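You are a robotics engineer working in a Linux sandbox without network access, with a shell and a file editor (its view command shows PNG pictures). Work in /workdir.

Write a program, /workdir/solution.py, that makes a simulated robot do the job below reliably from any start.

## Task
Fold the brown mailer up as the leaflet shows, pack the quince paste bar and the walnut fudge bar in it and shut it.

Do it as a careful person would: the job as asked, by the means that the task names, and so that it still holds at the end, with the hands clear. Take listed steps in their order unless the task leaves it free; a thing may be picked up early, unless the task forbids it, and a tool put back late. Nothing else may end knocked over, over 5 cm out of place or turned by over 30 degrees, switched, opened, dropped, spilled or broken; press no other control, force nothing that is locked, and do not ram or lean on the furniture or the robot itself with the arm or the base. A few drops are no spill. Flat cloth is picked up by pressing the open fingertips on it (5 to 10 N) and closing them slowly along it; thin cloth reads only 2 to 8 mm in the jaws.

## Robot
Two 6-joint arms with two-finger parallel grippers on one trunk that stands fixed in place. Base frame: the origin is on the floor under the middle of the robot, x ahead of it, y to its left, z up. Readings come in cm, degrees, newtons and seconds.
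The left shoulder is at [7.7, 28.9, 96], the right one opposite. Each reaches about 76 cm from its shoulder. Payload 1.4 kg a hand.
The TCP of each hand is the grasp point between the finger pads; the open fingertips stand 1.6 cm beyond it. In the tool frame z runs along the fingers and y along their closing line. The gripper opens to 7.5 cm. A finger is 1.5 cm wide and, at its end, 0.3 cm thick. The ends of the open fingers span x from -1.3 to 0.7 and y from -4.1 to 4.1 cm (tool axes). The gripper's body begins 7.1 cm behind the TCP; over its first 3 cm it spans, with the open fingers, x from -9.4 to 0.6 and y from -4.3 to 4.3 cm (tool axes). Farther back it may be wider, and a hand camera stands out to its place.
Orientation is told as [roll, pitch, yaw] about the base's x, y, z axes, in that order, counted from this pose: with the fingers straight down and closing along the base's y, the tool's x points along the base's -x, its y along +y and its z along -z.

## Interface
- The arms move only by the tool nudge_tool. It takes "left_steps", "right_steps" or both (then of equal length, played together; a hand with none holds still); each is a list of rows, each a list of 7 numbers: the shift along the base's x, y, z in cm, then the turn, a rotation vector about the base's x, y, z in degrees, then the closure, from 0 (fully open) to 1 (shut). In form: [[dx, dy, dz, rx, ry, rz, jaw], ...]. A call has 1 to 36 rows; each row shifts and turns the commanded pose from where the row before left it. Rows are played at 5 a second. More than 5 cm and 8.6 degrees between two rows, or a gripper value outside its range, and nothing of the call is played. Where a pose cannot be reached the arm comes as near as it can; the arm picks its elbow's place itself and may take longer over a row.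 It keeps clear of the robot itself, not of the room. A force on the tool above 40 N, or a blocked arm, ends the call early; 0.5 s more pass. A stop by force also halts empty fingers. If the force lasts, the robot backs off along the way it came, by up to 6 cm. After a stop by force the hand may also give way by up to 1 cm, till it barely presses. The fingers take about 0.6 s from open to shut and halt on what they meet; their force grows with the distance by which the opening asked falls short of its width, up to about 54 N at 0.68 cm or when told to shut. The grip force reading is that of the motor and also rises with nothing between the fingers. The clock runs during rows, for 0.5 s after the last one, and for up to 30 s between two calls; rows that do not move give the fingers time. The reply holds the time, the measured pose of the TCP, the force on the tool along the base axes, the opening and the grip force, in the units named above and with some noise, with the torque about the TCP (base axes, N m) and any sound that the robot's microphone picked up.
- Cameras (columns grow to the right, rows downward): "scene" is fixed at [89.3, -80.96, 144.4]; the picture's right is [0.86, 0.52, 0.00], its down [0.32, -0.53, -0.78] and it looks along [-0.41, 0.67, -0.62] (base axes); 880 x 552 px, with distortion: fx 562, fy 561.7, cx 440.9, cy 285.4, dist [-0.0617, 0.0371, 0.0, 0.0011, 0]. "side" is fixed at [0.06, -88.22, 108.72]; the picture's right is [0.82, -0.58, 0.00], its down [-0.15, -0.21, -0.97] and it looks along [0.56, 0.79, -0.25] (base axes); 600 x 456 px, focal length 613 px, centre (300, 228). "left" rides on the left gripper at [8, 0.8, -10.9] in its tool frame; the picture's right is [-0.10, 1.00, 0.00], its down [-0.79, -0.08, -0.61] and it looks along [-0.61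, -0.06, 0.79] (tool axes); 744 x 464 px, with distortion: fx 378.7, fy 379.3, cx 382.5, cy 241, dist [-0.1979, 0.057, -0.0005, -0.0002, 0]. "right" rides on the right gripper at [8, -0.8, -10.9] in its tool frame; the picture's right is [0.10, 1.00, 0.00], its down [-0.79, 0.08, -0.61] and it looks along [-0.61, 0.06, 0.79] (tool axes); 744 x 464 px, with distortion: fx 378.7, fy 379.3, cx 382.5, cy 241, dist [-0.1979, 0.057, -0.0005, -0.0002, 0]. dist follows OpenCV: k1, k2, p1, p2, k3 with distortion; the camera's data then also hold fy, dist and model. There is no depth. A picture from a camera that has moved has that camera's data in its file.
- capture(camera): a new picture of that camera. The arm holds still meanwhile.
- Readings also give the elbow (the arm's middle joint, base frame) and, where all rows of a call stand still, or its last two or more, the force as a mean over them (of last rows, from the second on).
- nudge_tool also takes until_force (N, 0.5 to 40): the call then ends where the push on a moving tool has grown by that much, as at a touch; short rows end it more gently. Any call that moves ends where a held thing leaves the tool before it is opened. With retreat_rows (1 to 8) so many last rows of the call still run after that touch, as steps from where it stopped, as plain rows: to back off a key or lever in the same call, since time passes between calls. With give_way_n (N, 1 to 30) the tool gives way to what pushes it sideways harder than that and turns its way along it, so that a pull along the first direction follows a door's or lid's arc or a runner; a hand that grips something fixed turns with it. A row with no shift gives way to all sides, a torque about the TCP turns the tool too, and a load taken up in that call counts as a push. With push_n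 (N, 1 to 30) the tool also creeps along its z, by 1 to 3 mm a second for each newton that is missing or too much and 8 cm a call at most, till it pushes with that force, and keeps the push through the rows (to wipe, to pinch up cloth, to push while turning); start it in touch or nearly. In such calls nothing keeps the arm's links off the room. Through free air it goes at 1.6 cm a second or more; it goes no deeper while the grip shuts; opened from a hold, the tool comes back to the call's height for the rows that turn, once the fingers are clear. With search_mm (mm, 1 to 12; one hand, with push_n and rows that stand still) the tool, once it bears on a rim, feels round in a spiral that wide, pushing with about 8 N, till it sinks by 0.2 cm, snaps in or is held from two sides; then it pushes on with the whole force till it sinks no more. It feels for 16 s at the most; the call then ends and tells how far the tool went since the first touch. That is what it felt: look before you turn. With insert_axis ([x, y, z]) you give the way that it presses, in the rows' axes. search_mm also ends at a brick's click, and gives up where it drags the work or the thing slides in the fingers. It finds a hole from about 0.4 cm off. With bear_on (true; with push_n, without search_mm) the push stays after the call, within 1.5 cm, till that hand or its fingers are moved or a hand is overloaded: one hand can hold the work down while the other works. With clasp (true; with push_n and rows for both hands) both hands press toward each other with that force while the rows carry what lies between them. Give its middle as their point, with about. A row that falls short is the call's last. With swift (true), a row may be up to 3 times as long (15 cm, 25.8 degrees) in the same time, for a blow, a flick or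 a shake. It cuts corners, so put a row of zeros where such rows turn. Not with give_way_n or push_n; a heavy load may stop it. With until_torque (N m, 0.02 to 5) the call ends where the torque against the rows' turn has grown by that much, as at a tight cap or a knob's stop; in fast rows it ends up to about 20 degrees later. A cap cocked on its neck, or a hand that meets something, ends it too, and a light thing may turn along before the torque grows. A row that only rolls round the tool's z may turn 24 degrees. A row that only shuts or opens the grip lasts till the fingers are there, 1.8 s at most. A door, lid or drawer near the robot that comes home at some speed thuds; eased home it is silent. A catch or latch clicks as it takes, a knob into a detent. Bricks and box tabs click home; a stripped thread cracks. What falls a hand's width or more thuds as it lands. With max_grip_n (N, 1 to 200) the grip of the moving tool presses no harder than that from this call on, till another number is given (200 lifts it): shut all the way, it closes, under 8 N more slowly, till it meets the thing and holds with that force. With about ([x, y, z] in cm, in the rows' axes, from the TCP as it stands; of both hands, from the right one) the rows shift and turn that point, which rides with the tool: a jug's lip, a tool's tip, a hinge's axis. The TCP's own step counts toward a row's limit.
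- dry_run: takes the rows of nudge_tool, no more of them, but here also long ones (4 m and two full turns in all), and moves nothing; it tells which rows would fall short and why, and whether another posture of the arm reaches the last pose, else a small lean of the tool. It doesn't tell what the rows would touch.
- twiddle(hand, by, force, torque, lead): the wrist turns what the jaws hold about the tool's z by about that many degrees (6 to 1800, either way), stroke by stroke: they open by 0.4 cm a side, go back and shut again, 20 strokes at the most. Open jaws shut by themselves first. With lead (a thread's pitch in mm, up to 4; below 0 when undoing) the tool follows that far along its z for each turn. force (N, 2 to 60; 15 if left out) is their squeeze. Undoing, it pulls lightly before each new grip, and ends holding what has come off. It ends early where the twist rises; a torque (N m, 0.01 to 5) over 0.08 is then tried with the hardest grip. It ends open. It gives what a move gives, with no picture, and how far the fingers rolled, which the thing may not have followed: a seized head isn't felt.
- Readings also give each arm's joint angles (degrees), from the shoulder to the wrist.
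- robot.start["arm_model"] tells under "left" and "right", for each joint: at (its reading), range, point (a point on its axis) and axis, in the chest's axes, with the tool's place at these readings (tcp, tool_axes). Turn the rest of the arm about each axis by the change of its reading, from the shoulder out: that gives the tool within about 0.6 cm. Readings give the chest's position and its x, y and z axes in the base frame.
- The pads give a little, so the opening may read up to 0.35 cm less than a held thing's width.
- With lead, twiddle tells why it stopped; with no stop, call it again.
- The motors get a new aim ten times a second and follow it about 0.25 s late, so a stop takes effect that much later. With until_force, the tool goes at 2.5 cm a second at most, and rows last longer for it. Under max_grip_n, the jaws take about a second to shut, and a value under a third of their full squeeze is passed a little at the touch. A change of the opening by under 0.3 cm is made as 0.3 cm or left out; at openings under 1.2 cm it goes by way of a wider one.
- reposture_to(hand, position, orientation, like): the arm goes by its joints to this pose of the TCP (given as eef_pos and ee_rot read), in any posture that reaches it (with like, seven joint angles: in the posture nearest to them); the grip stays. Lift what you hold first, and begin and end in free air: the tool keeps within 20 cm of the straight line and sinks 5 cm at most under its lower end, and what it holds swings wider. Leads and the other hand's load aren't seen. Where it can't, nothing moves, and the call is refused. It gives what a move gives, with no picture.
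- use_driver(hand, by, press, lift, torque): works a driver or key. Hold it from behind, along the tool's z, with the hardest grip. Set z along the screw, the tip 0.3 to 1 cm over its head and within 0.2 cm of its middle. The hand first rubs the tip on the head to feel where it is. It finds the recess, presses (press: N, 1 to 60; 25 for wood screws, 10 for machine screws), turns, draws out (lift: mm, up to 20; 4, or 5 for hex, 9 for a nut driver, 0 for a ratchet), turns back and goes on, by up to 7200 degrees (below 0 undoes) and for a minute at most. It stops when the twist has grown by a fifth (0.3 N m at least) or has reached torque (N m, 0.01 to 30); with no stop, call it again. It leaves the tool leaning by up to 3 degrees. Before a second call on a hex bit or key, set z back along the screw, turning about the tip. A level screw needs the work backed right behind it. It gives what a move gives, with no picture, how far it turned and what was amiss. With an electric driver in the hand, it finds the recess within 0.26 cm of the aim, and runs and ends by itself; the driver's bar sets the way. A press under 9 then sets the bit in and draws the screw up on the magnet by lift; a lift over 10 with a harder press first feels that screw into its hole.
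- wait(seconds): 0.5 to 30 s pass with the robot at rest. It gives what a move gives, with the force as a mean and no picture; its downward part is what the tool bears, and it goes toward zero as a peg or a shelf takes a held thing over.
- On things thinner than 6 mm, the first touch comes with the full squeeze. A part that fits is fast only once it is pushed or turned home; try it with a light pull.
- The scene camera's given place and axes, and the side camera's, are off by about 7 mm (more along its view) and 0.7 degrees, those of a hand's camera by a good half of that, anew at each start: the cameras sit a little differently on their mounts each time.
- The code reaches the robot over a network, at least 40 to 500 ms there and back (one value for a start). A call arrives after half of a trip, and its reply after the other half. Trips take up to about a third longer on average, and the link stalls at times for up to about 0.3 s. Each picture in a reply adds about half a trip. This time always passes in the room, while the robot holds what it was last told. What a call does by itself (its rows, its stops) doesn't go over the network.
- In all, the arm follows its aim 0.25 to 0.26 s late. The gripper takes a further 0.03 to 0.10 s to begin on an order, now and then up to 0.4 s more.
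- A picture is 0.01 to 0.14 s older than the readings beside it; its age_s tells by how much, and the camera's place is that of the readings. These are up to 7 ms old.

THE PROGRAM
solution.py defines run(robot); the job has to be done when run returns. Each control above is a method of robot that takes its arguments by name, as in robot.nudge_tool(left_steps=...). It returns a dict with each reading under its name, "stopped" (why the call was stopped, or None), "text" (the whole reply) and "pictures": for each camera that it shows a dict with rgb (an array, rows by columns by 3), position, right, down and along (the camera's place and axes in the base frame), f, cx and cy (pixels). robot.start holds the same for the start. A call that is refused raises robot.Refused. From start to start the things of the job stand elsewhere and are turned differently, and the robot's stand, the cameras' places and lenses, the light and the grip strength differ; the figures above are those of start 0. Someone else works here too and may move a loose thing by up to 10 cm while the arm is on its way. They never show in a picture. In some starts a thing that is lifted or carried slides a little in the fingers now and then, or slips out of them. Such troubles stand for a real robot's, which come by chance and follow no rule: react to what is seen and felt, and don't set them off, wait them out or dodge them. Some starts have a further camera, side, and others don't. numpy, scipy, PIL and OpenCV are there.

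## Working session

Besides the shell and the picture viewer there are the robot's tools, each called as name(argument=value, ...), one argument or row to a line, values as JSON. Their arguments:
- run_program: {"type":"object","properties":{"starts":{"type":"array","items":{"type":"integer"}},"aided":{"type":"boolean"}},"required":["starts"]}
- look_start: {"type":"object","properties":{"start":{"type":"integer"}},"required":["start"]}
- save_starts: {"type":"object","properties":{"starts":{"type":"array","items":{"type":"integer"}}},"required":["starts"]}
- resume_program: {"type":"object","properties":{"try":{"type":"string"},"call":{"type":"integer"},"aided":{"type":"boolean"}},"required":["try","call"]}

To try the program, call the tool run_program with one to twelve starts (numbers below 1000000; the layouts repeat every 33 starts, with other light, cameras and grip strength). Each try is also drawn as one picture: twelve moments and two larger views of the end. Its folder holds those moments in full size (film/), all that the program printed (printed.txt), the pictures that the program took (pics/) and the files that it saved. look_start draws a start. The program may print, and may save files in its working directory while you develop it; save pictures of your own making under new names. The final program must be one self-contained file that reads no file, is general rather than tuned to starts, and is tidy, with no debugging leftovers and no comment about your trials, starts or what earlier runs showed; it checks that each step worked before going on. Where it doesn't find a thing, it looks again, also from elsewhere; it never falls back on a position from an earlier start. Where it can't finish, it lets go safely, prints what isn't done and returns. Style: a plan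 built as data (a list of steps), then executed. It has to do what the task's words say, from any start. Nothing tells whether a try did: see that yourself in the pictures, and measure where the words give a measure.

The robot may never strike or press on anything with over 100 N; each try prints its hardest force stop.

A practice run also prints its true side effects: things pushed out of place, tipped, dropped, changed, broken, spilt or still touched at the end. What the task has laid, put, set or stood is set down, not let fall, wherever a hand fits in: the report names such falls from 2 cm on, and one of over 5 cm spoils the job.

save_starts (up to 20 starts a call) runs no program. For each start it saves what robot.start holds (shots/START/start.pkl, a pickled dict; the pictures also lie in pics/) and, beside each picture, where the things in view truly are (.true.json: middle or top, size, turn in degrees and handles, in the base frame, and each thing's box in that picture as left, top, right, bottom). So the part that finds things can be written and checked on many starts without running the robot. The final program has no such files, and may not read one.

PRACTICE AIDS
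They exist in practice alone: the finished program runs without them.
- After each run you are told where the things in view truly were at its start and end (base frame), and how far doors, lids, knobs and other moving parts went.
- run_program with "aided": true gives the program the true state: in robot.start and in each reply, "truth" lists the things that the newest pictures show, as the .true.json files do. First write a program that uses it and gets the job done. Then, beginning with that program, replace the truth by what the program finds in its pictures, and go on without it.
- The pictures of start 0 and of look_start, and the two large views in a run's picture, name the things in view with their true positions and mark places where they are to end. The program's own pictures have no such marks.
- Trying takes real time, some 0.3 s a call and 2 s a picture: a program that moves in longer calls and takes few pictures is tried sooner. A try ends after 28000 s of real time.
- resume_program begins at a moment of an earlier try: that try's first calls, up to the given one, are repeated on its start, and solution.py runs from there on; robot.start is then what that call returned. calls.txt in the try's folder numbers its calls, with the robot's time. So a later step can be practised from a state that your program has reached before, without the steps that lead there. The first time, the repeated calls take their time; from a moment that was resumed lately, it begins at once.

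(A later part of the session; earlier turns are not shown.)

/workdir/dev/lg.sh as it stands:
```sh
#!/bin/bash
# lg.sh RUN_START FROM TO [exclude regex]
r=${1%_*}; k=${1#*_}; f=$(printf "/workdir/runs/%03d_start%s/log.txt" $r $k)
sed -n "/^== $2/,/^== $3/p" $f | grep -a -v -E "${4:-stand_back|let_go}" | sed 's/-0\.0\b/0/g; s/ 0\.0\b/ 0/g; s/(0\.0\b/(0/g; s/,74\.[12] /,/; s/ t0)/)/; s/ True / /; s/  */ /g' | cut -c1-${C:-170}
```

run_program(
  starts=[22,0,8,10,21,15],
  aided=true,
)

```text
start 22: the program ran to its end; ended at 774 s after 394 calls; force stops 1, the hardest at 40 N; side effects: none; picture: runs/062_start22/film.png
truly, at the start (base frame, cm): brown mailer middle [42.1, -17.7, 74.1], turned 6.0 degrees; quince paste bar middle [35.1, 20.1, 74.9], turned -131.0 degrees; brown mailer inside top [42.0, -17.3, 74.3], turned 6.0 degrees; walnut fudge bar middle [43.0, -50.0, 74.8], turned -104.0 degrees; brown mailer left lid wing middle [30.0, -1.5, 74.1], turned to 0.0 degrees (shut 90.0, open 0.0); brown mailer tuck flap middle [39.6, 7.6, 74.1], turned to -0.0 degrees (shut 90.0, open 0.0); brown mailer left back ear middle [29.8, -10.3, 74.1], turned to 0.0 degrees (shut 90.0, open 0.0); brown mailer lid middle [40.4, -0.5, 74.1], turned to -0.0 degrees (shut 90.0, open 0.0); brown mailer back wall middle [41.2, -9.0, 74.1], turned to -0.0 degrees (shut 90.0, open 0.0); brown mailer left outer wall middle [29.7, -18.9, 74.1], turned to -0.0 degrees (shut 90.0, open 0.0); brown mailer left wall top middle [26.4, -19.2, 74.1], turned to -0.0 degrees (shut 90.0, open 0.0); brown mailer left inner wall middle [23.1, -19.6, 74.1], turned to -0.0 degrees (shut 90.0, open 0.0); brown mailer right lid wing middle [50.8, 0.5, 74.1],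 turned to 0.0 degrees (shut 90.0, open 0.0); brown mailer right back ear middle [52.7, -8.1, 74.1], turned to 0.0 degrees (shut 90.0, open 0.0); brown mailer left front ear middle [31.5, -27.3, 74.1], turned to -0.0 degrees (shut 90.0, open 0.0); brown mailer front wall middle [42.9, -26.3, 74.1], turned to 0.0 degrees (shut 90.0, open 0.0)
truly, at the end (base frame, cm): brown mailer middle [42.7, 7.0, 74.1], turned -85.0 degrees; quince paste bar middle [42.9, 41.7, 74.9], turned 180.0 degrees; brown mailer inside top [43.1, 7.0, 74.3], turned -85.0 degrees; walnut fudge bar middle [43.0, -50.0, 74.8], turned -104.0 degrees; brown mailer left lid wing middle [48.5, 18.0, 85.7], turned to 0.1 degrees (shut 90.0, open 0.0); brown mailer tuck flap middle [50.0, 7.7, 93.8], turned to 10.2 degrees (shut 90.0, open 0.0); brown mailer left front ear middle [38.5, 15.9, 77.2], turned to 85.4 degrees (shut 90.0, open 0.0); brown mailer right inner wall middle [43.6, -3.6, 81.1], turned to 64.7 degrees (shut 90.0, open 0.0); brown mailer left inner wall middle [40.9, 26.0, 74.3], turned to 0.0 degrees (shut 90.0, open 0.0); brown mailer right wall top middle [43.9, -6.1, 79.3], turned to 32.8 degrees (shut 90.0, open 0.0); brown mailer left wall top middle [41.2, 22.7, 74.2], turned to 0.0 degrees (shut 90.0, open 0.0); brown mailer left back ear middle [45.2, 16.7, 77.2], turned to 81.0 degrees (shut 90.0, open 0.0); brown mailer left outer wall middle [41.5, 19.4, 74.2], turned to 0.6 degrees (shut 90.0, open 0.0); brown mailer lid middle [49.4, 7.6, 85.7], turned to -3.1 degrees (shut 90.0, open 0.0); brown mailer right lid wing middle [50.4, -2.8, 85.8], turned to 1.0 degrees (shut 90.0, open 0.0); brown mailer right front ear middle [40.1, -2.4, 77.2], turned to 86.6 degrees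 (shut 90.0, open 0.0)
truly, parts that move: brown mailer left lid wing turns from 90 (shut) to 0 (open) degrees: 0 at the start, 0 to 0.1 on the way, 0.1 at the end; brown mailer tuck flap turns from 90 (shut) to 0 (open) degrees: -0 at the start, -0 to 28.8 on the way, 10.2 at the end; brown mailer left back ear turns from 90 (shut) to 0 (open) degrees: 0 at the start, -36.4 to 152 on the way, 81 at the end; brown mailer lid turns from 90 (shut) to 0 (open) degrees: -0 at the start, -16.5 to 9.8 on the way, -3.1 at the end; brown mailer back wall turns from 90 (shut) to 0 (open) degrees: -0 at the start, -0 to 150.4 on the way, 85.8 at the end; brown mailer left outer wall turns from 90 (shut) to 0 (open) degrees: -0 at the start, -0 to 0.6 on the way, 0.6 at the end; brown mailer left wall top turns from 90 (shut) to 0 (open) degrees: -0 at the start, -0 to -0 on the way, 0 at the end; brown mailer left inner wall turns from 90 (shut) to 0 (open) degrees: -0 at the start, -0 to -0 on the way, 0 at the end
fold and lock the right side wall: the move was cut short (stopped in row 3 (right hand): the force on the tool passed its limit at 40 N (the readings are from after the stop); the commanded pose is now the measured one)
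fold and lock the right side wall: the right hand has strayed from its way
fold and lock the right side wall: the right hand has strayed from its way
Not done: fold and lock the right side wall; fold and lock the left side wall; pack the quince paste bar; pack the walnut fudge bar; fold the left wing; fold the right wing; fold the tuck flap; shut the lid
END 10.3 call 394 t773 cpu22 pics 78 M(42.7,7.0,74.1 y-85 t0) err(-0.2 -0.1 0.4) Rfear=77/87 Rbear=79/83 Rtop=9/33 Rin=89/65
tries 7.2 10.2 10.3

start 0: the program ran to its end; ended at 1160 s after 645 calls; force stops 2, the hardest at 43 N; side effects: none; picture: runs/062_start0/film.png
truly, at the start (base frame, cm): brown mailer middle [47.2, -0.8, 74.1], turned -54.0 degrees; quince paste bar middle [48.4, 34.0, 74.9], turned -13.0 degrees; brown mailer inside top [47.5, -0.6, 74.3], turned -54.0 degrees; walnut fudge bar middle [59.0, -49.2, 74.8], turned -31.0 degrees; brown mailer left inner wall middle [36.0, 14.6, 74.1], turned to 0.0 degrees (shut 90.0, open 0.0); brown mailer left wall top middle [37.9, 11.9, 74.1], turned to 0.0 degrees (shut 90.0, open 0.0); brown mailer left front ear middle [33.5, 3.4, 74.1], turned to -0.0 degrees (shut 90.0, open 0.0); brown mailer left outer wall middle [39.9, 9.2, 74.1], turned to -0.0 degrees (shut 90.0, open 0.0); brown mailer left back ear middle [47.4, 13.5, 74.1], turned to 0.0 degrees (shut 90.0, open 0.0); brown mailer front wall middle [40.2, -5.9, 74.1], turned to 0.0 degrees (shut 90.0, open 0.0); brown mailer back wall middle [54.3, 4.3, 74.1], turned to -0.0 degrees (shut 90.0, open 0.0); brown mailer left lid wing middle [55.1, 17.8, 74.1], turned to 0.0 degrees (shut 90.0, open 0.0); brown mailer lid middle [61.2, 9.3, 74.1], turned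 to -0.0 degrees (shut 90.0, open 0.0); brown mailer right front ear middle [47.0, -15.2, 74.1], turned to -0.0 degrees (shut 90.0, open 0.0); brown mailer right outer wall middle [54.5, -10.9, 74.1], turned to -0.0 degrees (shut 90.0, open 0.0); brown mailer right back ear middle [60.9, -5.1, 74.1], turned to 0.0 degrees (shut 90.0, open 0.0)
truly, at the end (base frame, cm): brown mailer middle [40.9, 0.0, 74.1], turned -90.0 degrees; quince paste bar middle [37.1, 22.2, 74.9], turned -90.0 degrees; brown mailer inside top [41.3, 0.0, 74.3], turned -90.0 degrees; walnut fudge bar middle [40.8, -41.3, 74.8], turned 0.0 degrees; brown mailer right lid wing middle [47.7, -10.4, 85.7], turned to 1.3 degrees (shut 90.0, open 0.0); brown mailer left lid wing middle [47.6, 10.5, 85.7], turned to -1.3 degrees (shut 90.0, open 0.0); brown mailer right wall top middle [41.0, -9.0, 80.2], turned to 92.9 degrees (shut 90.0, open 0.0); brown mailer left wall top middle [40.9, 9.0, 80.2], turned to 93.0 degrees (shut 90.0, open 0.0); brown mailer right front ear middle [37.8, -9.0, 77.1], turned to 89.5 degrees (shut 90.0, open 0.0); brown mailer left front ear middle [37.7, 9.0, 77.1], turned to 89.5 degrees (shut 90.0, open 0.0); brown mailer right outer wall middle [41.0, -9.3, 77.2], turned to 89.6 degrees (shut 90.0, open 0.0); brown mailer left outer wall middle [40.9, 9.4, 77.2], turned to 89.5 degrees (shut 90.0, open 0.0); brown mailer right inner wall middle [41.0, -8.6, 77.2], turned to 86.5 degrees (shut 90.0, open 0.0); brown mailer tuck flap middle [48.4, 0.1, 93.7], turned to 15.3 degrees (shut 90.0, open 0.0); brown mailer left inner wall middle [40.9, 8.7, 77.2], turned to 86.3 degrees (shut 90.0, open 0.0); brown mailer right back ear middle [44.2, -9.0, 77.1], turned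 to 89.5 degrees (shut 90.0, open 0.0)
truly, parts that move: brown mailer left inner wall turns from 90 (shut) to 0 (open) degrees: 0 at the start, 0 to 109.3 on the way, 86.3 at the end; brown mailer left wall top turns from 90 (shut) to 0 (open) degrees: 0 at the start, 0 to 99.4 on the way, 93 at the end; brown mailer left front ear turns from 90 (shut) to 0 (open) degrees: -0 at the start, -25.5 to 152.8 on the way, 89.5 at the end; brown mailer left outer wall turns from 90 (shut) to 0 (open) degrees: -0 at the start, -0.1 to 90.4 on the way, 89.5 at the end; brown mailer left back ear turns from 90 (shut) to 0 (open) degrees: 0 at the start, -43 to 152 on the way, 89.5 at the end; brown mailer front wall turns from 90 (shut) to 0 (open) degrees: 0 at the start, 0 to 147.4 on the way, 89.3 at the end; brown mailer back wall turns from 90 (shut) to 0 (open) degrees: -0 at the start, -0 to 152.3 on the way, 89.2 at the end; brown mailer left lid wing turns from 90 (shut) to 0 (open) degrees: 0 at the start, -1.3 to 0.1 on the way, -1.3 at the end
raise the front wall: the front wall does not come off the table
fold and lock the right side wall: the move was cut short (stopped in row 4 (right hand): the force on the tool passed its limit at 43 N (the readings are from after the stop); the commanded pose is now the measured one)
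fold and lock the left side wall: the move was cut short (stopped in row 4 (left hand): the force on the tool passed its limit at 43 N (the readings are from after the stop); the commanded pose is now the measured one)
pack the quince paste bar: the mailer is not to be seen
pack the quince paste bar: the mailer is not to be seen
pack the quince paste bar: the mailer is not to be seen
pack the quince paste bar: the mailer is not to be seen
Not done: pack the quince paste bar; pack the walnut fudge bar; fold the left wing; fold the right wing; fold the tuck flap; shut the lid
END 12.4 call 645 t1159 cpu39 pics 144 M(40.9,0.0,74.1 y-90 t0) err(1.2 -0.1 0.1) Ltop=89/93 Lin=90/86 Rtop=90/93
tries 3.2 3.3 3.4 4.2 7.2 10.2 11.2 12.2 12.3 12.4

start 8: the program ran to its end; ended at 202 s after 138 calls; force stops 0; side effects: none; picture: runs/062_start8/film.png
truly, at the start (base frame, cm): brown mailer middle [49.9, -20.4, 74.1], turned 150.0 degrees; quince paste bar middle [48.0, 17.8, 74.9], turned 82.0 degrees; brown mailer inside top [49.7, -20.7, 74.3], turned 150.0 degrees; walnut fudge bar middle [55.3, -56.3, 74.8], turned -24.0 degrees; brown mailer tuck flap middle [37.2, -42.4, 74.1], turned to -0.0 degrees (shut 90.0, open 0.0); brown mailer right lid wing middle [32.2, -30.1, 74.1], turned to 0.0 degrees (shut 90.0, open 0.0); brown mailer lid middle [41.3, -35.3, 74.1], turned to -0.0 degrees (shut 90.0, open 0.0); brown mailer left lid wing middle [50.3, -40.6, 74.1], turned to 0.0 degrees (shut 90.0, open 0.0); brown mailer right back ear middle [35.7, -22.0, 74.1], turned to 0.0 degrees (shut 90.0, open 0.0); brown mailer back wall middle [45.5, -27.9, 74.1], turned to -0.0 degrees (shut 90.0, open 0.0)
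truly, at the end (base frame, cm): brown mailer middle [44.1, 8.8, 74.2], turned 178.0 degrees; quince paste bar middle [43.4, 41.6, 74.9], turned 180.0 degrees; brown mailer inside top [44.1, 8.4, 74.3], turned 178.0 degrees; walnut fudge bar middle [55.3, -56.3, 74.8], turned -24.0 degrees; brown mailer right lid wing middle [33.0, -8.1, 74.2], turned to 0.0 degrees (shut 90.0, open 0.0); brown mailer tuck flap middle [43.1, -16.6, 74.2], turned to 0.2 degrees (shut 90.0, open 0.0); brown mailer lid middle [43.4, -8.4, 74.2], turned to -0.0 degrees (shut 90.0, open 0.0); brown mailer right front ear middle [33.0, 17.8, 74.2], turned to 0.0 degrees (shut 90.0, open 0.0); brown mailer right back ear middle [32.3, 0.7, 74.2], turned to 0.0 degrees (shut 90.0, open 0.0); brown mailer back wall middle [43.8, 0.1, 74.2], turned to -0.0 degrees (shut 90.0, open 0.0); brown mailer front wall middle [44.5, 17.5, 74.2], turned to 0.8 degrees (shut 90.0, open 0.0); brown mailer left lid wing middle [53.9, -8.9, 74.2], turned to 0.4 degrees (shut 90.0, open 0.0); brown mailer right outer wall middle [31.7, 9.3, 74.2], turned to 0.1 degrees (shut 90.0, open 0.0); brown mailer right wall top middle [28.4, 9.5, 74.2], turned to -0.0 degrees (shut 90.0, open 0.0); brown mailer right inner wall middle [25.0, 9.6, 74.2], turned to -0.0 degrees (shut 90.0, open 0.0); brown mailer left back ear middle [55.3, -0.2, 74.2], turned to 0.2 degrees (shut 90.0, open 0.0)
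truly, parts that move: brown mailer tuck flap turns from 90 (shut) to 0 (open) degrees: -0 at the start, -0 to 0.2 on the way, 0.2 at the end; brown mailer right lid wing turns from 90 (shut) to 0 (open) degrees: 0 at the start, 0 to 0 on the way, 0 at the end; brown mailer lid turns from 90 (shut) to 0 (open) degrees: -0 at the start, -0 to 0.4 on the way, -0 at the end; brown mailer left lid wing turns from 90 (shut) to 0 (open) degrees: 0 at the start, 0 to 0.5 on the way, 0.4 at the end; brown mailer right back ear turns from 90 (shut) to 0 (open) degrees: 0 at the start, 0 to 0 on the way, 0 at the end; brown mailer back wall turns from 90 (shut) to 0 (open) degrees: -0 at the start, -0 to 0.2 on the way, -0 at the end; brown mailer right outer wall turns from 90 (shut) to 0 (open) degrees: -0 at the start, -2.7 to 0.3 on the way, 0.1 at the end; brown mailer right wall top turns from 90 (shut) to 0 (open) degrees: -0 at the start, -0 to -0 on the way, -0 at the end
raise the front wall: the move was cut short (stopped in row 6 (left hand): the arm was blocked (hand on something outside); the commanded pose is now the measured one)
raise the front wall: the move was cut short (stopped in row 4 (left hand): the arm was blocked (hand on something outside); the commanded pose is now the measured one)
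raise the front wall: the move was cut short (stopped in row 3 (left hand): the arm was blocked (hand on something outside); the commanded pose is now the measured one)
Not done: raise the front wall; raise the back wall; stand both walls upright; turn the mailer to face the robot; fold the left ears in; fold the right ears in; fold and lock the right side wall; fold and lock the left side wall; pack the quince paste bar; pack the walnut fudge bar; fold the left wing; fold the right wing; fold the tuck flap; shut the lid
END 4.3 call 138 t201 cpu9 pics 48 M(44.1,8.8,74.2 y178 t0) err(-0.6 -0.0 0.5) 
tries 4.2 4.3

start 10: the program ran to its end; ended at 975 s after 563 calls; force stops 0; side effects: none; picture: runs/062_start10/film.png
truly, at the start (base frame, cm): brown mailer middle [40.8, 0.0, 74.1], turned -73.0 degrees; quince paste bar middle [38.3, 33.8, 74.9], turned 62.0 degrees; brown mailer inside top [41.2, 0.1, 74.3], turned -73.0 degrees; walnut fudge bar middle [66.5, -21.2, 74.8], turned -69.0 degrees; brown mailer left wall top middle [36.1, 15.1, 74.1], turned to 0.0 degrees (shut 90.0, open 0.0); brown mailer left inner wall middle [35.1, 18.2, 74.1], turned to 0.0 degrees (shut 90.0, open 0.0); brown mailer left front ear middle [29.2, 8.4, 74.1], turned to -0.0 degrees (shut 90.0, open 0.0); brown mailer left outer wall middle [37.1, 11.8, 74.1], turned to -0.0 degrees (shut 90.0, open 0.0); brown mailer left back ear middle [45.5, 13.5, 74.1], turned to 0.0 degrees (shut 90.0, open 0.0); brown mailer front wall middle [32.5, -2.6, 74.1], turned to 0.0 degrees (shut 90.0, open 0.0); brown mailer back wall middle [49.1, 2.6, 74.1], turned to -0.0 degrees (shut 90.0, open 0.0); brown mailer left lid wing middle [54.2, 15.2, 74.1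], turned to 0.0 degrees (shut 90.0, open 0.0); neck gasket middle [37.6, -66.0, 74.3], turned -90.0 degrees; brown mailer lid middle [57.2, 5.2, 74.1], turned to -0.0 degrees (shut 90.0, open 0.0); brown mailer right front ear middle [36.1, -13.5, 74.1], turned to -0.0 degrees (shut 90.0, open 0.0); brown mailer right outer wall middle [44.5, -11.8, 74.1], turned to -0.0 degrees (shut 90.0, open 0.0)
truly, at the end (base frame, cm): brown mailer middle [40.7, 0.0, 74.1], turned -90.0 degrees; quince paste bar middle [41.2, -0.1, 75.2], turned -92.0 degrees; brown mailer inside top [41.1, 0.0, 74.3], turned -90.0 degrees; walnut fudge bar middle [40.5, -0.2, 77.0], turned 90.0 degrees; brown mailer right lid wing middle [47.2, -10.5, 85.8], turned to 0.5 degrees (shut 90.0, open 0.0); brown mailer left lid wing middle [47.4, 10.4, 85.7], turned to -1.3 degrees (shut 90.0, open 0.0); brown mailer left wall top middle [40.8, 9.0, 80.2], turned to 93.2 degrees (shut 90.0, open 0.0); brown mailer right wall top middle [40.7, -9.0, 80.2], turned to 93.1 degrees (shut 90.0, open 0.0); brown mailer left front ear middle [37.6, 9.1, 77.1], turned to 89.5 degrees (shut 90.0, open 0.0); brown mailer right front ear middle [37.5, -9.0, 77.1], turned to 89.5 degrees (shut 90.0, open 0.0); brown mailer left outer wall middle [40.8, 9.4, 77.2], turned to 89.6 degrees (shut 90.0, open 0.0); brown mailer right outer wall middle [40.7, -9.3, 77.2], turned to 89.6 degrees (shut 90.0, open 0.0); brown mailer left inner wall middle [40.8, 8.7, 77.2], turned to 86.2 degrees (shut 90.0, open 0.0); brown mailer tuck flap middle [47.9, 0.0, 93.8], turned to 11.7 degrees (shut 90.0, open 0.0); brown mailer right inner wall middle [40.7, -8.6, 77.2], turned to 86.2 degrees (shut 90.0, open 0.0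); brown mailer left back ear middle [44.0, 9.0, 77.1], turned to 89.5 degrees (shut 90.0, open 0.0)
truly, parts that move: brown mailer left wall top turns from 90 (shut) to 0 (open) degrees: 0 at the start, 0 to 99.4 on the way, 93.2 at the end; brown mailer left inner wall turns from 90 (shut) to 0 (open) degrees: 0 at the start, 0 to 110.3 on the way, 86.2 at the end; brown mailer left front ear turns from 90 (shut) to 0 (open) degrees: -0 at the start, -11.5 to 152.1 on the way, 89.5 at the end; brown mailer left outer wall turns from 90 (shut) to 0 (open) degrees: -0 at the start, -1.3 to 90.4 on the way, 89.6 at the end; brown mailer left back ear turns from 90 (shut) to 0 (open) degrees: 0 at the start, -43.2 to 145.8 on the way, 89.5 at the end; brown mailer front wall turns from 90 (shut) to 0 (open) degrees: 0 at the start, 0 to 141.9 on the way, 89.4 at the end; brown mailer back wall turns from 90 (shut) to 0 (open) degrees: -0 at the start, -0 to 152.1 on the way, 89.4 at the end; brown mailer left lid wing turns from 90 (shut) to 0 (open) degrees: 0 at the start, -1.3 to 0.1 on the way, -1.3 at the end
clear the walnut fudge bar out of the way: the walnut fudge bar had to be drawn nearer first
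lay the blank crosswise: the move was cut short (left hand out of reach, approached as far as the arm can: row 3 (row 3: the arm would meet the robot's body; short by 0.8 cm and 1.0 degrees))
raise the front wall: the move was cut short (right hand out of reach, approached as far as the arm can: row 3 (row 3: the arm would meet the other arm; short by 0.3 cm and 1.0 degrees))
raise the back wall: the move was cut short (left hand out of reach, approached as far as the arm can: row 1 (row 1: the arm would meet the other arm; short by 0.4 cm and 0.0 degrees))
pack the walnut fudge bar: the walnut fudge bar has been moved
pack the walnut fudge bar: the walnut fudge bar has been moved
pack the walnut fudge bar: the walnut fudge bar has been moved
Not done: pack the walnut fudge bar; fold the left wing; fold the right wing; fold the tuck flap; shut the lid
END 13.4 call 563 t975 cpu31 pics 129 M(40.7,0.0,74.1 y-90 t0) err(0.2 0.5 -0.4) Ltop=90/93 Lin=90/86 Rtop=90/93 Rin=90/86
tries 2.2 3.2 3.3 3.4 3.5 4.2 5.2 7.2 13.2 13.3 13.4

start 21: the program ran to its end; ended at 1220 s after 572 calls; force stops 1, the hardest at 40 N; side effects: none; picture: runs/062_start21/film.png
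truly, at the start (base frame, cm): brown mailer middle [44.3, -10.6, 74.1], turned 165.0 degrees; quince paste bar middle [34.5, 28.1, 74.9], turned -61.0 degrees; brown mailer inside top [44.2, -11.0, 74.3], turned 165.0 degrees; walnut fudge bar middle [41.3, -46.0, 74.8], turned -61.0 degrees; brown mailer right lid wing middle [29.8, -24.6, 74.1], turned to 0.0 degrees (shut 90.0, open 0.0); brown mailer lid middle [39.9, -27.3, 74.1], turned to -0.0 degrees (shut 90.0, open 0.0); brown mailer tuck flap middle [37.8, -35.2, 74.1], turned to -0.0 degrees (shut 90.0, open 0.0); brown mailer back wall middle [42.1, -19.0, 74.1], turned to -0.0 degrees (shut 90.0, open 0.0); brown mailer right back ear middle [31.0, -15.9, 74.1], turned to 0.0 degrees (shut 90.0, open 0.0); brown mailer right front ear middle [35.4, 0.6, 74.1], turned to -0.0 degrees (shut 90.0, open 0.0); brown mailer right inner wall middle [25.9, -5.7, 74.1], turned to 0.0 degrees (shut 90.0, open 0.0); brown mailer right wall top middle [29.1, -6.5, 74.1], turned to -0.0 degrees (shut 90.0, open 0.0); brown mailer left lid wing middle [50.0, -30.0, 74.1], turned to 0.0 degrees (shut 90.0, open 0.0); brown mailer right outer wall middle [32.4, -7.4, 74.1], turned to -0.0 degrees (shut 90.0, open 0.0); brown mailer left back ear middle [53.2, -21.8, 74.1], turned to 0.0 degrees (shut 90.0, open 0.0); brown mailer front wall middle [46.6, -2.2, 74.1], turned to 0.0 degrees (shut 90.0, open 0.0)
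truly, at the end (base frame, cm): brown mailer middle [42.2, -1.4, 74.1], turned -88.0 degrees; quince paste bar middle [42.8, -1.3, 75.2], turned -89.0 degrees; brown mailer inside top [42.6, -1.4, 74.3], turned -88.0 degrees; walnut fudge bar middle [41.8, -1.4, 77.0], turned 92.0 degrees; brown mailer left lid wing middle [49.0, 9.2, 85.6], turned to -0.5 degrees (shut 90.0, open 0.0); brown mailer left wall top middle [42.0, 7.6, 80.2], turned to 93.2 degrees (shut 90.0, open 0.0); brown mailer right lid wing middle [49.6, -11.7, 85.7], turned to 0.9 degrees (shut 90.0, open 0.0); brown mailer right wall top middle [42.5, -10.5, 80.2], turned to 93.0 degrees (shut 90.0, open 0.0); brown mailer left front ear middle [38.8, 7.5, 77.1], turned to 89.5 degrees (shut 90.0, open 0.0); brown mailer right front ear middle [39.3, -10.5, 77.1], turned to 89.5 degrees (shut 90.0, open 0.0); brown mailer left outer wall middle [41.9, 7.9, 77.2], turned to 89.6 degrees (shut 90.0, open 0.0); brown mailer left inner wall middle [42.0, 7.2, 77.2], turned to 86.1 degrees (shut 90.0, open 0.0); brown mailer right outer wall middle [42.5, -10.8, 77.2], turned to 89.6 degrees (shut 90.0, open 0.0); brown mailer tuck flap middle [49.6, -1.2, 93.4], turned to 35.9 degrees (shut 90.0, open 0.0); brown mailer right inner wall middle [42.5, -10.1, 77.2], turned to 86.3 degrees (shut 90.0, open 0.0); brown mailer left back ear middle [45.1, 7.7, 77.1], turned to 89.5 degrees (shut 90.0, open 0.0)
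truly, parts that move: brown mailer right lid wing turns from 90 (shut) to 0 (open) degrees: 0 at the start, 0 to 10.1 on the way, 0.9 at the end; brown mailer lid turns from 90 (shut) to 0 (open) degrees: -0 at the start, -29.6 to 10.6 on the way, -13.4 at the end; brown mailer tuck flap turns from 90 (shut) to 0 (open) degrees: -0 at the start, -0 to 92.1 on the way, 35.9 at the end; brown mailer back wall turns from 90 (shut) to 0 (open) degrees: -0 at the start, -0 to 152.2 on the way, 89.4 at the end; brown mailer right back ear turns from 90 (shut) to 0 (open) degrees: 0 at the start, -43.2 to 147.1 on the way, 89.5 at the end; brown mailer right front ear turns from 90 (shut) to 0 (open) degrees: -0 at the start, -37.3 to 155.6 on the way, 89.5 at the end; brown mailer right inner wall turns from 90 (shut) to 0 (open) degrees: 0 at the start, -0.2 to 107.4 on the way, 86.3 at the end; brown mailer right wall top turns from 90 (shut) to 0 (open) degrees: -0 at the start, -0.3 to 99 on the way, 93 at the end
raise the front wall: the move was cut short (left hand out of reach, approached as far as the arm can: row 1 (row 1: the arm would meet the other arm; short by 0.6 cm and 2.0 degrees))
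raise the back wall: the move was cut short (stopped in row 3 (left hand): the arm was blocked (hand on something outside); the commanded pose is now the measured one)
fold and lock the right side wall: the move was cut short (stopped in row 3 (right hand): the force on the tool passed its limit at 40 N (the readings are from after the stop); the commanded pose is now the measured one)
pack the walnut fudge bar: the walnut fudge bar has been moved
pack the walnut fudge bar: the walnut fudge bar has been moved
pack the walnut fudge bar: the walnut fudge bar has been moved
Not done: pack the walnut fudge bar; fold the left wing; fold the right wing; fold the tuck flap; shut the lid
END 13.4 call 572 t1218 cpu31 pics 124 M(42.2,-1.4,74.1 y-88 t0) err(0.0 0.6 -0.2) Ltop=90/93 Lin=90/86 Rtop=89/93 Rin=90/86
tries 4.2 5.2 5.3 7.2 9.2 10.2 13.2 13.3 13.4

start 15: the program ran to its end; ended at 414 s after 243 calls; force stops 0; side effects: none; picture: runs/062_start15/film.png
truly, at the start (base frame, cm): brown mailer middle [35.8, -0.2, 74.1], turned -100.0 degrees; quince paste bar middle [37.5, 28.1, 74.9], turned 172.0 degrees; brown mailer inside top [36.2, -0.3, 74.3], turned -100.0 degrees; walnut fudge bar middle [40.2, -38.2, 74.8], turned 62.0 degrees; brown mailer left front ear middle [29.5, 12.6, 74.1], turned to -0.0 degrees (shut 90.0, open 0.0); brown mailer left outer wall middle [38.1, 12.0, 74.1], turned to -0.0 degrees (shut 90.0, open 0.0); brown mailer left wall top middle [38.7, 15.3, 74.1], turned to 0.0 degrees (shut 90.0, open 0.0); brown mailer front wall middle [27.3, 1.3, 74.1], turned to 0.0 degrees (shut 90.0, open 0.0); brown mailer left inner wall middle [39.3, 18.6, 74.1], turned to 0.0 degrees (shut 90.0, open 0.0); brown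 mailer left back ear middle [46.3, 9.5, 74.1], turned to 0.0 degrees (shut 90.0, open 0.0); brown mailer back wall middle [44.4, -1.8, 74.1], turned to -0.0 degrees (shut 90.0, open 0.0); brown mailer right front ear middle [25.3, -10.0, 74.1], turned to -0.0 degrees (shut 90.0, open 0.0); brown mailer left lid wing middle [54.7, 6.9, 74.1], turned to 0.0 degrees (shut 90.0, open 0.0); brown mailer right outer wall middle [33.6, -12.4, 74.1], turned to -0.0 degrees (shut 90.0, open 0.0); brown mailer lid middle [52.8, -3.4, 74.1], turned to -0.0 degrees (shut 90.0, open 0.0); brown mailer right back ear middle [42.1, -13.1, 74.1], turned to 0.0 degrees (shut 90.0, open 0.0)
truly, at the end (base frame, cm): brown mailer middle [35.9, 4.1, 74.1], turned -173.0 degrees; quince paste bar middle [42.4, 41.3, 74.9], turned 179.0 degrees; brown mailer inside top [35.9, 3.7, 74.3], turned -173.0 degrees; walnut fudge bar middle [42.2, -41.2, 74.8], turned 3.0 degrees; brown mailer tuck flap middle [37.8, -11.0, 91.4], turned to 10.2 degrees (shut 90.0, open 0.0); brown mailer right lid wing middle [27.0, -8.7, 84.2], turned to 0.1 degrees (shut 90.0, open 0.0); brown mailer lid middle [37.3, -7.3, 84.2], turned to -0.4 degrees (shut 90.0, open 0.0); brown mailer right back ear middle [25.4, -4.4, 76.7], turned to 0.0 degrees (shut 90.0, open 0.0); brown mailer left lid wing middle [47.7, -6.0, 84.2], turned to 0.0 degrees (shut 90.0, open 0.0); brown mailer back wall middle [36.8, -3.1, 76.8], turned to 60.1 degrees (shut 90.0, open 0.0); brown mailer front wall middle [35.0, 10.9, 76.9], turned to 66.6 degrees (shut 90.0, open 0.0); brown mailer right front ear middle [23.6, 9.4, 76.8], turned to 0.0 degrees (shut 90.0, open 0.0); brown mailer left front ear middle [46.4, 12.3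, 76.8], turned to 0.1 degrees (shut 90.0, open 0.0); brown mailer right outer wall middle [23.6, 2.5, 74.2], turned to 0.0 degrees (shut 90.0, open 0.0); brown mailer right wall top middle [20.2, 2.1, 74.2], turned to -0.0 degrees (shut 90.0, open 0.0); brown mailer right inner wall middle [16.9, 1.6, 74.1], turned to -0.0 degrees (shut 90.0, open 0.0)
truly, parts that move: brown mailer left front ear turns from 90 (shut) to 0 (open) degrees: -0 at the start, -0 to 0.2 on the way, 0.1 at the end; brown mailer left outer wall turns from 90 (shut) to 0 (open) degrees: -0 at the start, -0 to 0.6 on the way, 0 at the end; brown mailer left wall top turns from 90 (shut) to 0 (open) degrees: 0 at the start, 0 to 0 on the way, 0 at the end; brown mailer front wall turns from 90 (shut) to 0 (open) degrees: 0 at the start, 0 to 117.2 on the way, 66.6 at the end; brown mailer left inner wall turns from 90 (shut) to 0 (open) degrees: 0 at the start, 0 to 0 on the way, 0 at the end; brown mailer left back ear turns from 90 (shut) to 0 (open) degrees: 0 at the start, 0 to 0 on the way, 0 at the end; brown mailer back wall turns from 90 (shut) to 0 (open) degrees: -0 at the start, -0 to 117.3 on the way, 60.1 at the end; brown mailer right front ear turns from 90 (shut) to 0 (open) degrees: -0 at the start, -0 to -0 on the way, 0 at the end
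raise the front wall: the move was cut short (left hand out of reach, approached as far as the arm can: row 1 (row 1: the arm would meet the other arm; short by 0.5 cm and 0.0 degrees))
raise the front wall: the move was cut short (left hand out of reach, approached as far as the arm can: row 1 (row 1: the arm would meet the other arm; short by 0.6 cm and 1.0 degrees))
raise the back wall: the mailer is not to be seen
stand both walls upright: the right hand has strayed from its way
stand both walls upright: the right hand has strayed from its way
stand both walls upright: the right hand has strayed from its way
Not done: stand both walls upright; turn the mailer to face the robot; fold the left ears in; fold the right ears in; fold and lock the right side wall; fold and lock the left side wall; pack the quince paste bar; pack the walnut fudge bar; fold the left wing; fold the right wing; fold the tuck flap; shut the lid
END 6.3 call 243 t414 cpu16 pics 65 M(35.9,4.1,74.1 y-173 t0) err(0.2 0.3 0.8) 
tries 4.2 4.3 5.2 6.2 6.3
```

```bash
cd /workdir; C=190 dev/lg.sh 62_22 10.1 10.3 "stand_back|straighten|hold_|pry_flap" | cut -c1-170; C=150 dev/lg.sh 62_10 10.1 11.1 | grep -a -E "stroke|press|EXTRA"
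```

```text
== 10.1 fold and lock the right side wall call 267 t496 M(40.6,0.0,y-90) err(-0.1 0 0.7) 
 look#22 289 slr 329/352 err(-0.2 -0.2 0.6) Rfear=83/87 | 
 look#23 301 slr 319/345 err(-0.3 -0.2 0.6) Rtop=8/-0 Rin=6/15 | 
 302 roll_flap r(22.0 -1.3 0.4)e(1.3 -0.3 0) 
 303 roll_flap r(20.4 -1.6 4.1)e(0.9 -0.6 0) Rout=9 Rtop=5 Rin=22
 304 roll_flap r(17.0 -1.1 7.9) Rout=29 Rtop=10 Rin=32
 305 roll_flap r(13.3 -1.0 9.2) bwall=86 Rbear=84 Rout=55 Rtop=9 Rin=28
 306 roll_flap r(9.9 -1.3 9.0) Rfear=88 Rbear=88 Rout=81 Rtop=6 Rin=23
 307 roll_flap r(8.1 -1.4 8.1)F(3 -3 5) Rfear=90 Rbear=90 Rout=90 Rtop=21 Rin=34
 308 roll_flap r(7.2 -1.2 6.7)e(0.3 -0.2 -0.4)F(1 -1 5) Rtop=74 Rin=29
 309 roll_flap r(6.4 -1.2 6.0)e(-0.5 -0.2 -0.3) Rtop=80 Rin=31
 310 roll_flap r(6.5 -1.2 5.7) Rtop=90
 311 ease_off l(-4.6 -5.9 11.2) 
 312 leave_floor l(-18.4 -5.4 11.6) 
 313 roll_flap r(5.9 -1.2 5.2)e(-0.5 -0.2 0.6) Rout=89 Rtop=94 Rin=35 M(40.7,0.3,y-90)
 314 roll_flap r(6.3 -0.8 3.5) Rtop=97 Rin=52
 315 roll_flap r(6.8 -0.7 3.1)e(-0.4 0.3 0.5) Rin=64
 316 stroke_wall r(9.3 -1.5 2.9)e(0.4 -0.5 0) M(39.9,-1.0,y-89)
 318 stroke_wall r(8.9 -1.2 3.1)e(0 -0.2 0.7)F(3 -3 16)w1.42 g51 Rtop=76 Rin=95 M(40.0,-0.4,y-89)
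 319 stroke_wall r(9.0 -1.2 3.1)e(0.1 -0.2 1.2)F(4 -6 24)w1.36 g51 Rin=98
 320 stroke_wall r(9.1 -1.4 2.7)e(0.2 -0.4 1.3)F(5 -10 33)w1.33 g29 Rtop=74
 EXTRA 321 nudge_tool {'stopped in row 3 (right hand)': 'the force on the tool passed its limit at 40 N (the readings are from after the stop); the commanded pose is now 
 321 stroke_wall r(9.0 -1.3 2.9)e(0.1 -0.3 1.8)F(-0 -1 6)w1.25 g26 Rtop=72 Rin=102
fold and lock the right side wall: the move was cut short (stopped in row 3 (right hand): the force on the tool passed its limit at 40 N (the readings are from after the 
 322 let_go l(-18.5 -5.3 11.6) 
 323 let_go r(8.9 -1.4 2.9)F(0 -2 5)w1.25 g29 
 324 let_go l(-18.4 -4.8 12.1)e(0.1 0.5 0.5) 
 325 let_go l(-20.3 -9.1 20.8) Rin=104
 326 let_go r(8.9 -1.3 2.6) 
 327 let_go r(10.4 -5.5 11.2)e(0.3 -0.2 -0.9) 
 look#24 332 slr 923/1041 err(-0.1 0.1 -0.1) Rfear=83/90 Rbear=80/90 Rout=94/90 Rtop=8/71 Rin=148/104 | 
== 10.2 fold and lock the right side wall call 332 t629 M(39.9,-0.4,y-88) err(-0.1 0.1 -0.1) Rfear=83/90 Rbear=80/90 Rout=94/90 Rtop=8/71 Rin=148/104
 343 roll_flap r(16.8 -1.0 10.2) 
 344 roll_flap r(14.3 -1.3 8.5)e(-0.5 -0.3 0.1) 
 345 roll_flap r(10.5 -1.3 8.7) 
 346 roll_flap r(8.3 -1.6 7.5)e(0.5 -0.6 -0.6) 
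 347 roll_flap r(8.0 -1.6 6.7)e(1.0 -0.6 -0.4)F(4 -4 6) Rfear=106 Rbear=98 Rout=56 Rtop=52 Rin=66
 348 roll_flap r(7.8 -1.6 6.5)e(0.9 -0.6 0.2)F(8 -3 10) fwall=92 Rfear=140 Rbear=88 Rout=76 Rtop=4 Rin=111
 349 roll_flap r(7.8 -1.7 6.5)e(1.0 -0.7 0.9)F(11 -6 12) Rtop=10 Rin=106
 350 ease_off l(-4.8 -5.4 11.1) Rfear=127 Rout=79 Rtop=27 Rin=90 M(41.2,2.6,y-86)
 351 leave_floor l(-18.5 -5.2 11.2) 
 352 roll_flap r(4.5 0.3 6.7)e(-1.9 1.3 2.2)F(2 -2 13) 
 353 roll_flap r(4.8 0.4 6.7)e(-1.9 1.4 3.4)F(5 -8 26) Rtop=29 Rin=88
fold and lock the right side wall: the right hand has strayed from its way
 354 let_go l(-18.7 -5.3 10.7)e(-0.2 -0.1 -0.5) Rfear=125
 355 let_go r(5.8 0.6 6.6) bwall=87 M(41.6,3.0,y-86)
 356 let_go l(-18.8 -5.3 10.3) 
 357 let_go l(-20.5 -9.0 19.8) Rfear=123
 358 let_go r(5.7 0.7 6.7) fwall=86 Rfear=87 Rbear=85 Rout=56 Rtop=34 Rin=64
 359 let_go r(7.2 -4.8 14.9) Rout=51
 look#25 363 slr 954/1052 err(-0.2 0 -0.2) Rfear=82/87 Rbear=80/84 Rtop=9/34 Rin=89/64 | 
== 10.3 fold and lock the right side wall call 363 t701 M(41.6,3.2,y-86) err(-0.2 0 -0.2) Rfear=82/87 Rbear=80/84 Rtop=9/34 Rin=89/64
 402 stroke_wall r(8.2 -1.0 3.1)e(-0.7 0 0.2) M(40.8,-0.1,y-90)
 404 stroke_wall r(7.5 -0.6 3.1)e(-1.4 0.4 0.7)F(-0 -0 14)w0.86 g38 Rtop=70 Rin=110 M(41.0,1.1,74.6 y-90 t3)
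 405 stroke_wall r(7.7 -0.5 3.1)e(-1.2 0.5 1.2)F(-3 -2 20)w0.86 g38 
 406 stroke_wall r(7.8 -0.5 2.9)e(-1.1 0.5 1.5)F(-0 -6 27)w0.88 g38 M(41.0,1.0,75.1 y-89 t6)
 407 stroke_wall r(8.1 -0.7 2.5)e(-0.8 0.3 1.4)F(0 -8 32)w0.88 g39 Rtop=73 Rin=107
 408 stroke_wall r(8.0 -0.4 2.7)e(-0.9 0.6 1.6)F(0 -6 28)w0.88 g39 Rtop=74 Rin=106 M(41.1,0.9,75.7 y-89 t9)
 409 stroke_wall r(7.9 -0.2 3.4)e(-0.2 0.2 0.7)w0.88 g39 M(41.4,0.7,74.5 y-90 t3)
 411 stroke_wall r(8.8 -1.0 2.6) Rtop=76 Rin=103 M(41.1,0.3,y-90)
 413 stroke_wall r(8.7 -1.0 2.6)F(-2 -1 13)w0.90 g16 M(41.1,-0.1,y-90)
 414 stroke_wall r(8.7 -1.0 2.6)e(-0.2 0 0.7)F(-1 -2 17)w0.90 g16 Rtop=79 Rin=101
 EXTRA 415 nudge_tool {'heard': 'click, click'} None
 415 stroke_wall r(8.7 -1.0 2.5)e(-0.2 0 1.1)F(1 -4 23)w0.90 g16 fwall=87
 416 stroke_wall r(8.7 -0.8 1.7)e(-0.2 0.2 0.6)F(1 -6 25)w0.92 g17 Rtop=81 Rin=100
 417 stroke_wall r(8.7 -0.7 1.3)F(1 -6 24)w0.92 g16 
 418 stroke_wall r(8.6 -0.7 1.8)e(-0.1 0 0.5)w0.90 g16 M(41.3,0.0,74.5 y-90 t1)
 420 stroke_wall r(9.6 -1.2 2.2) M(41.3,0.0,y-90)
 421 stroke_wall r(9.5 -5.3 11.5) 
 422 press_wall r(9.8 -0.7 9.2) 
 423 press_wall r(8.7 -0.8 6.3)F(0 -2 21) bwall=88 Rtop=94 Rin=86
 424 press_wall r(12.8 -0.6 11.2) 
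```

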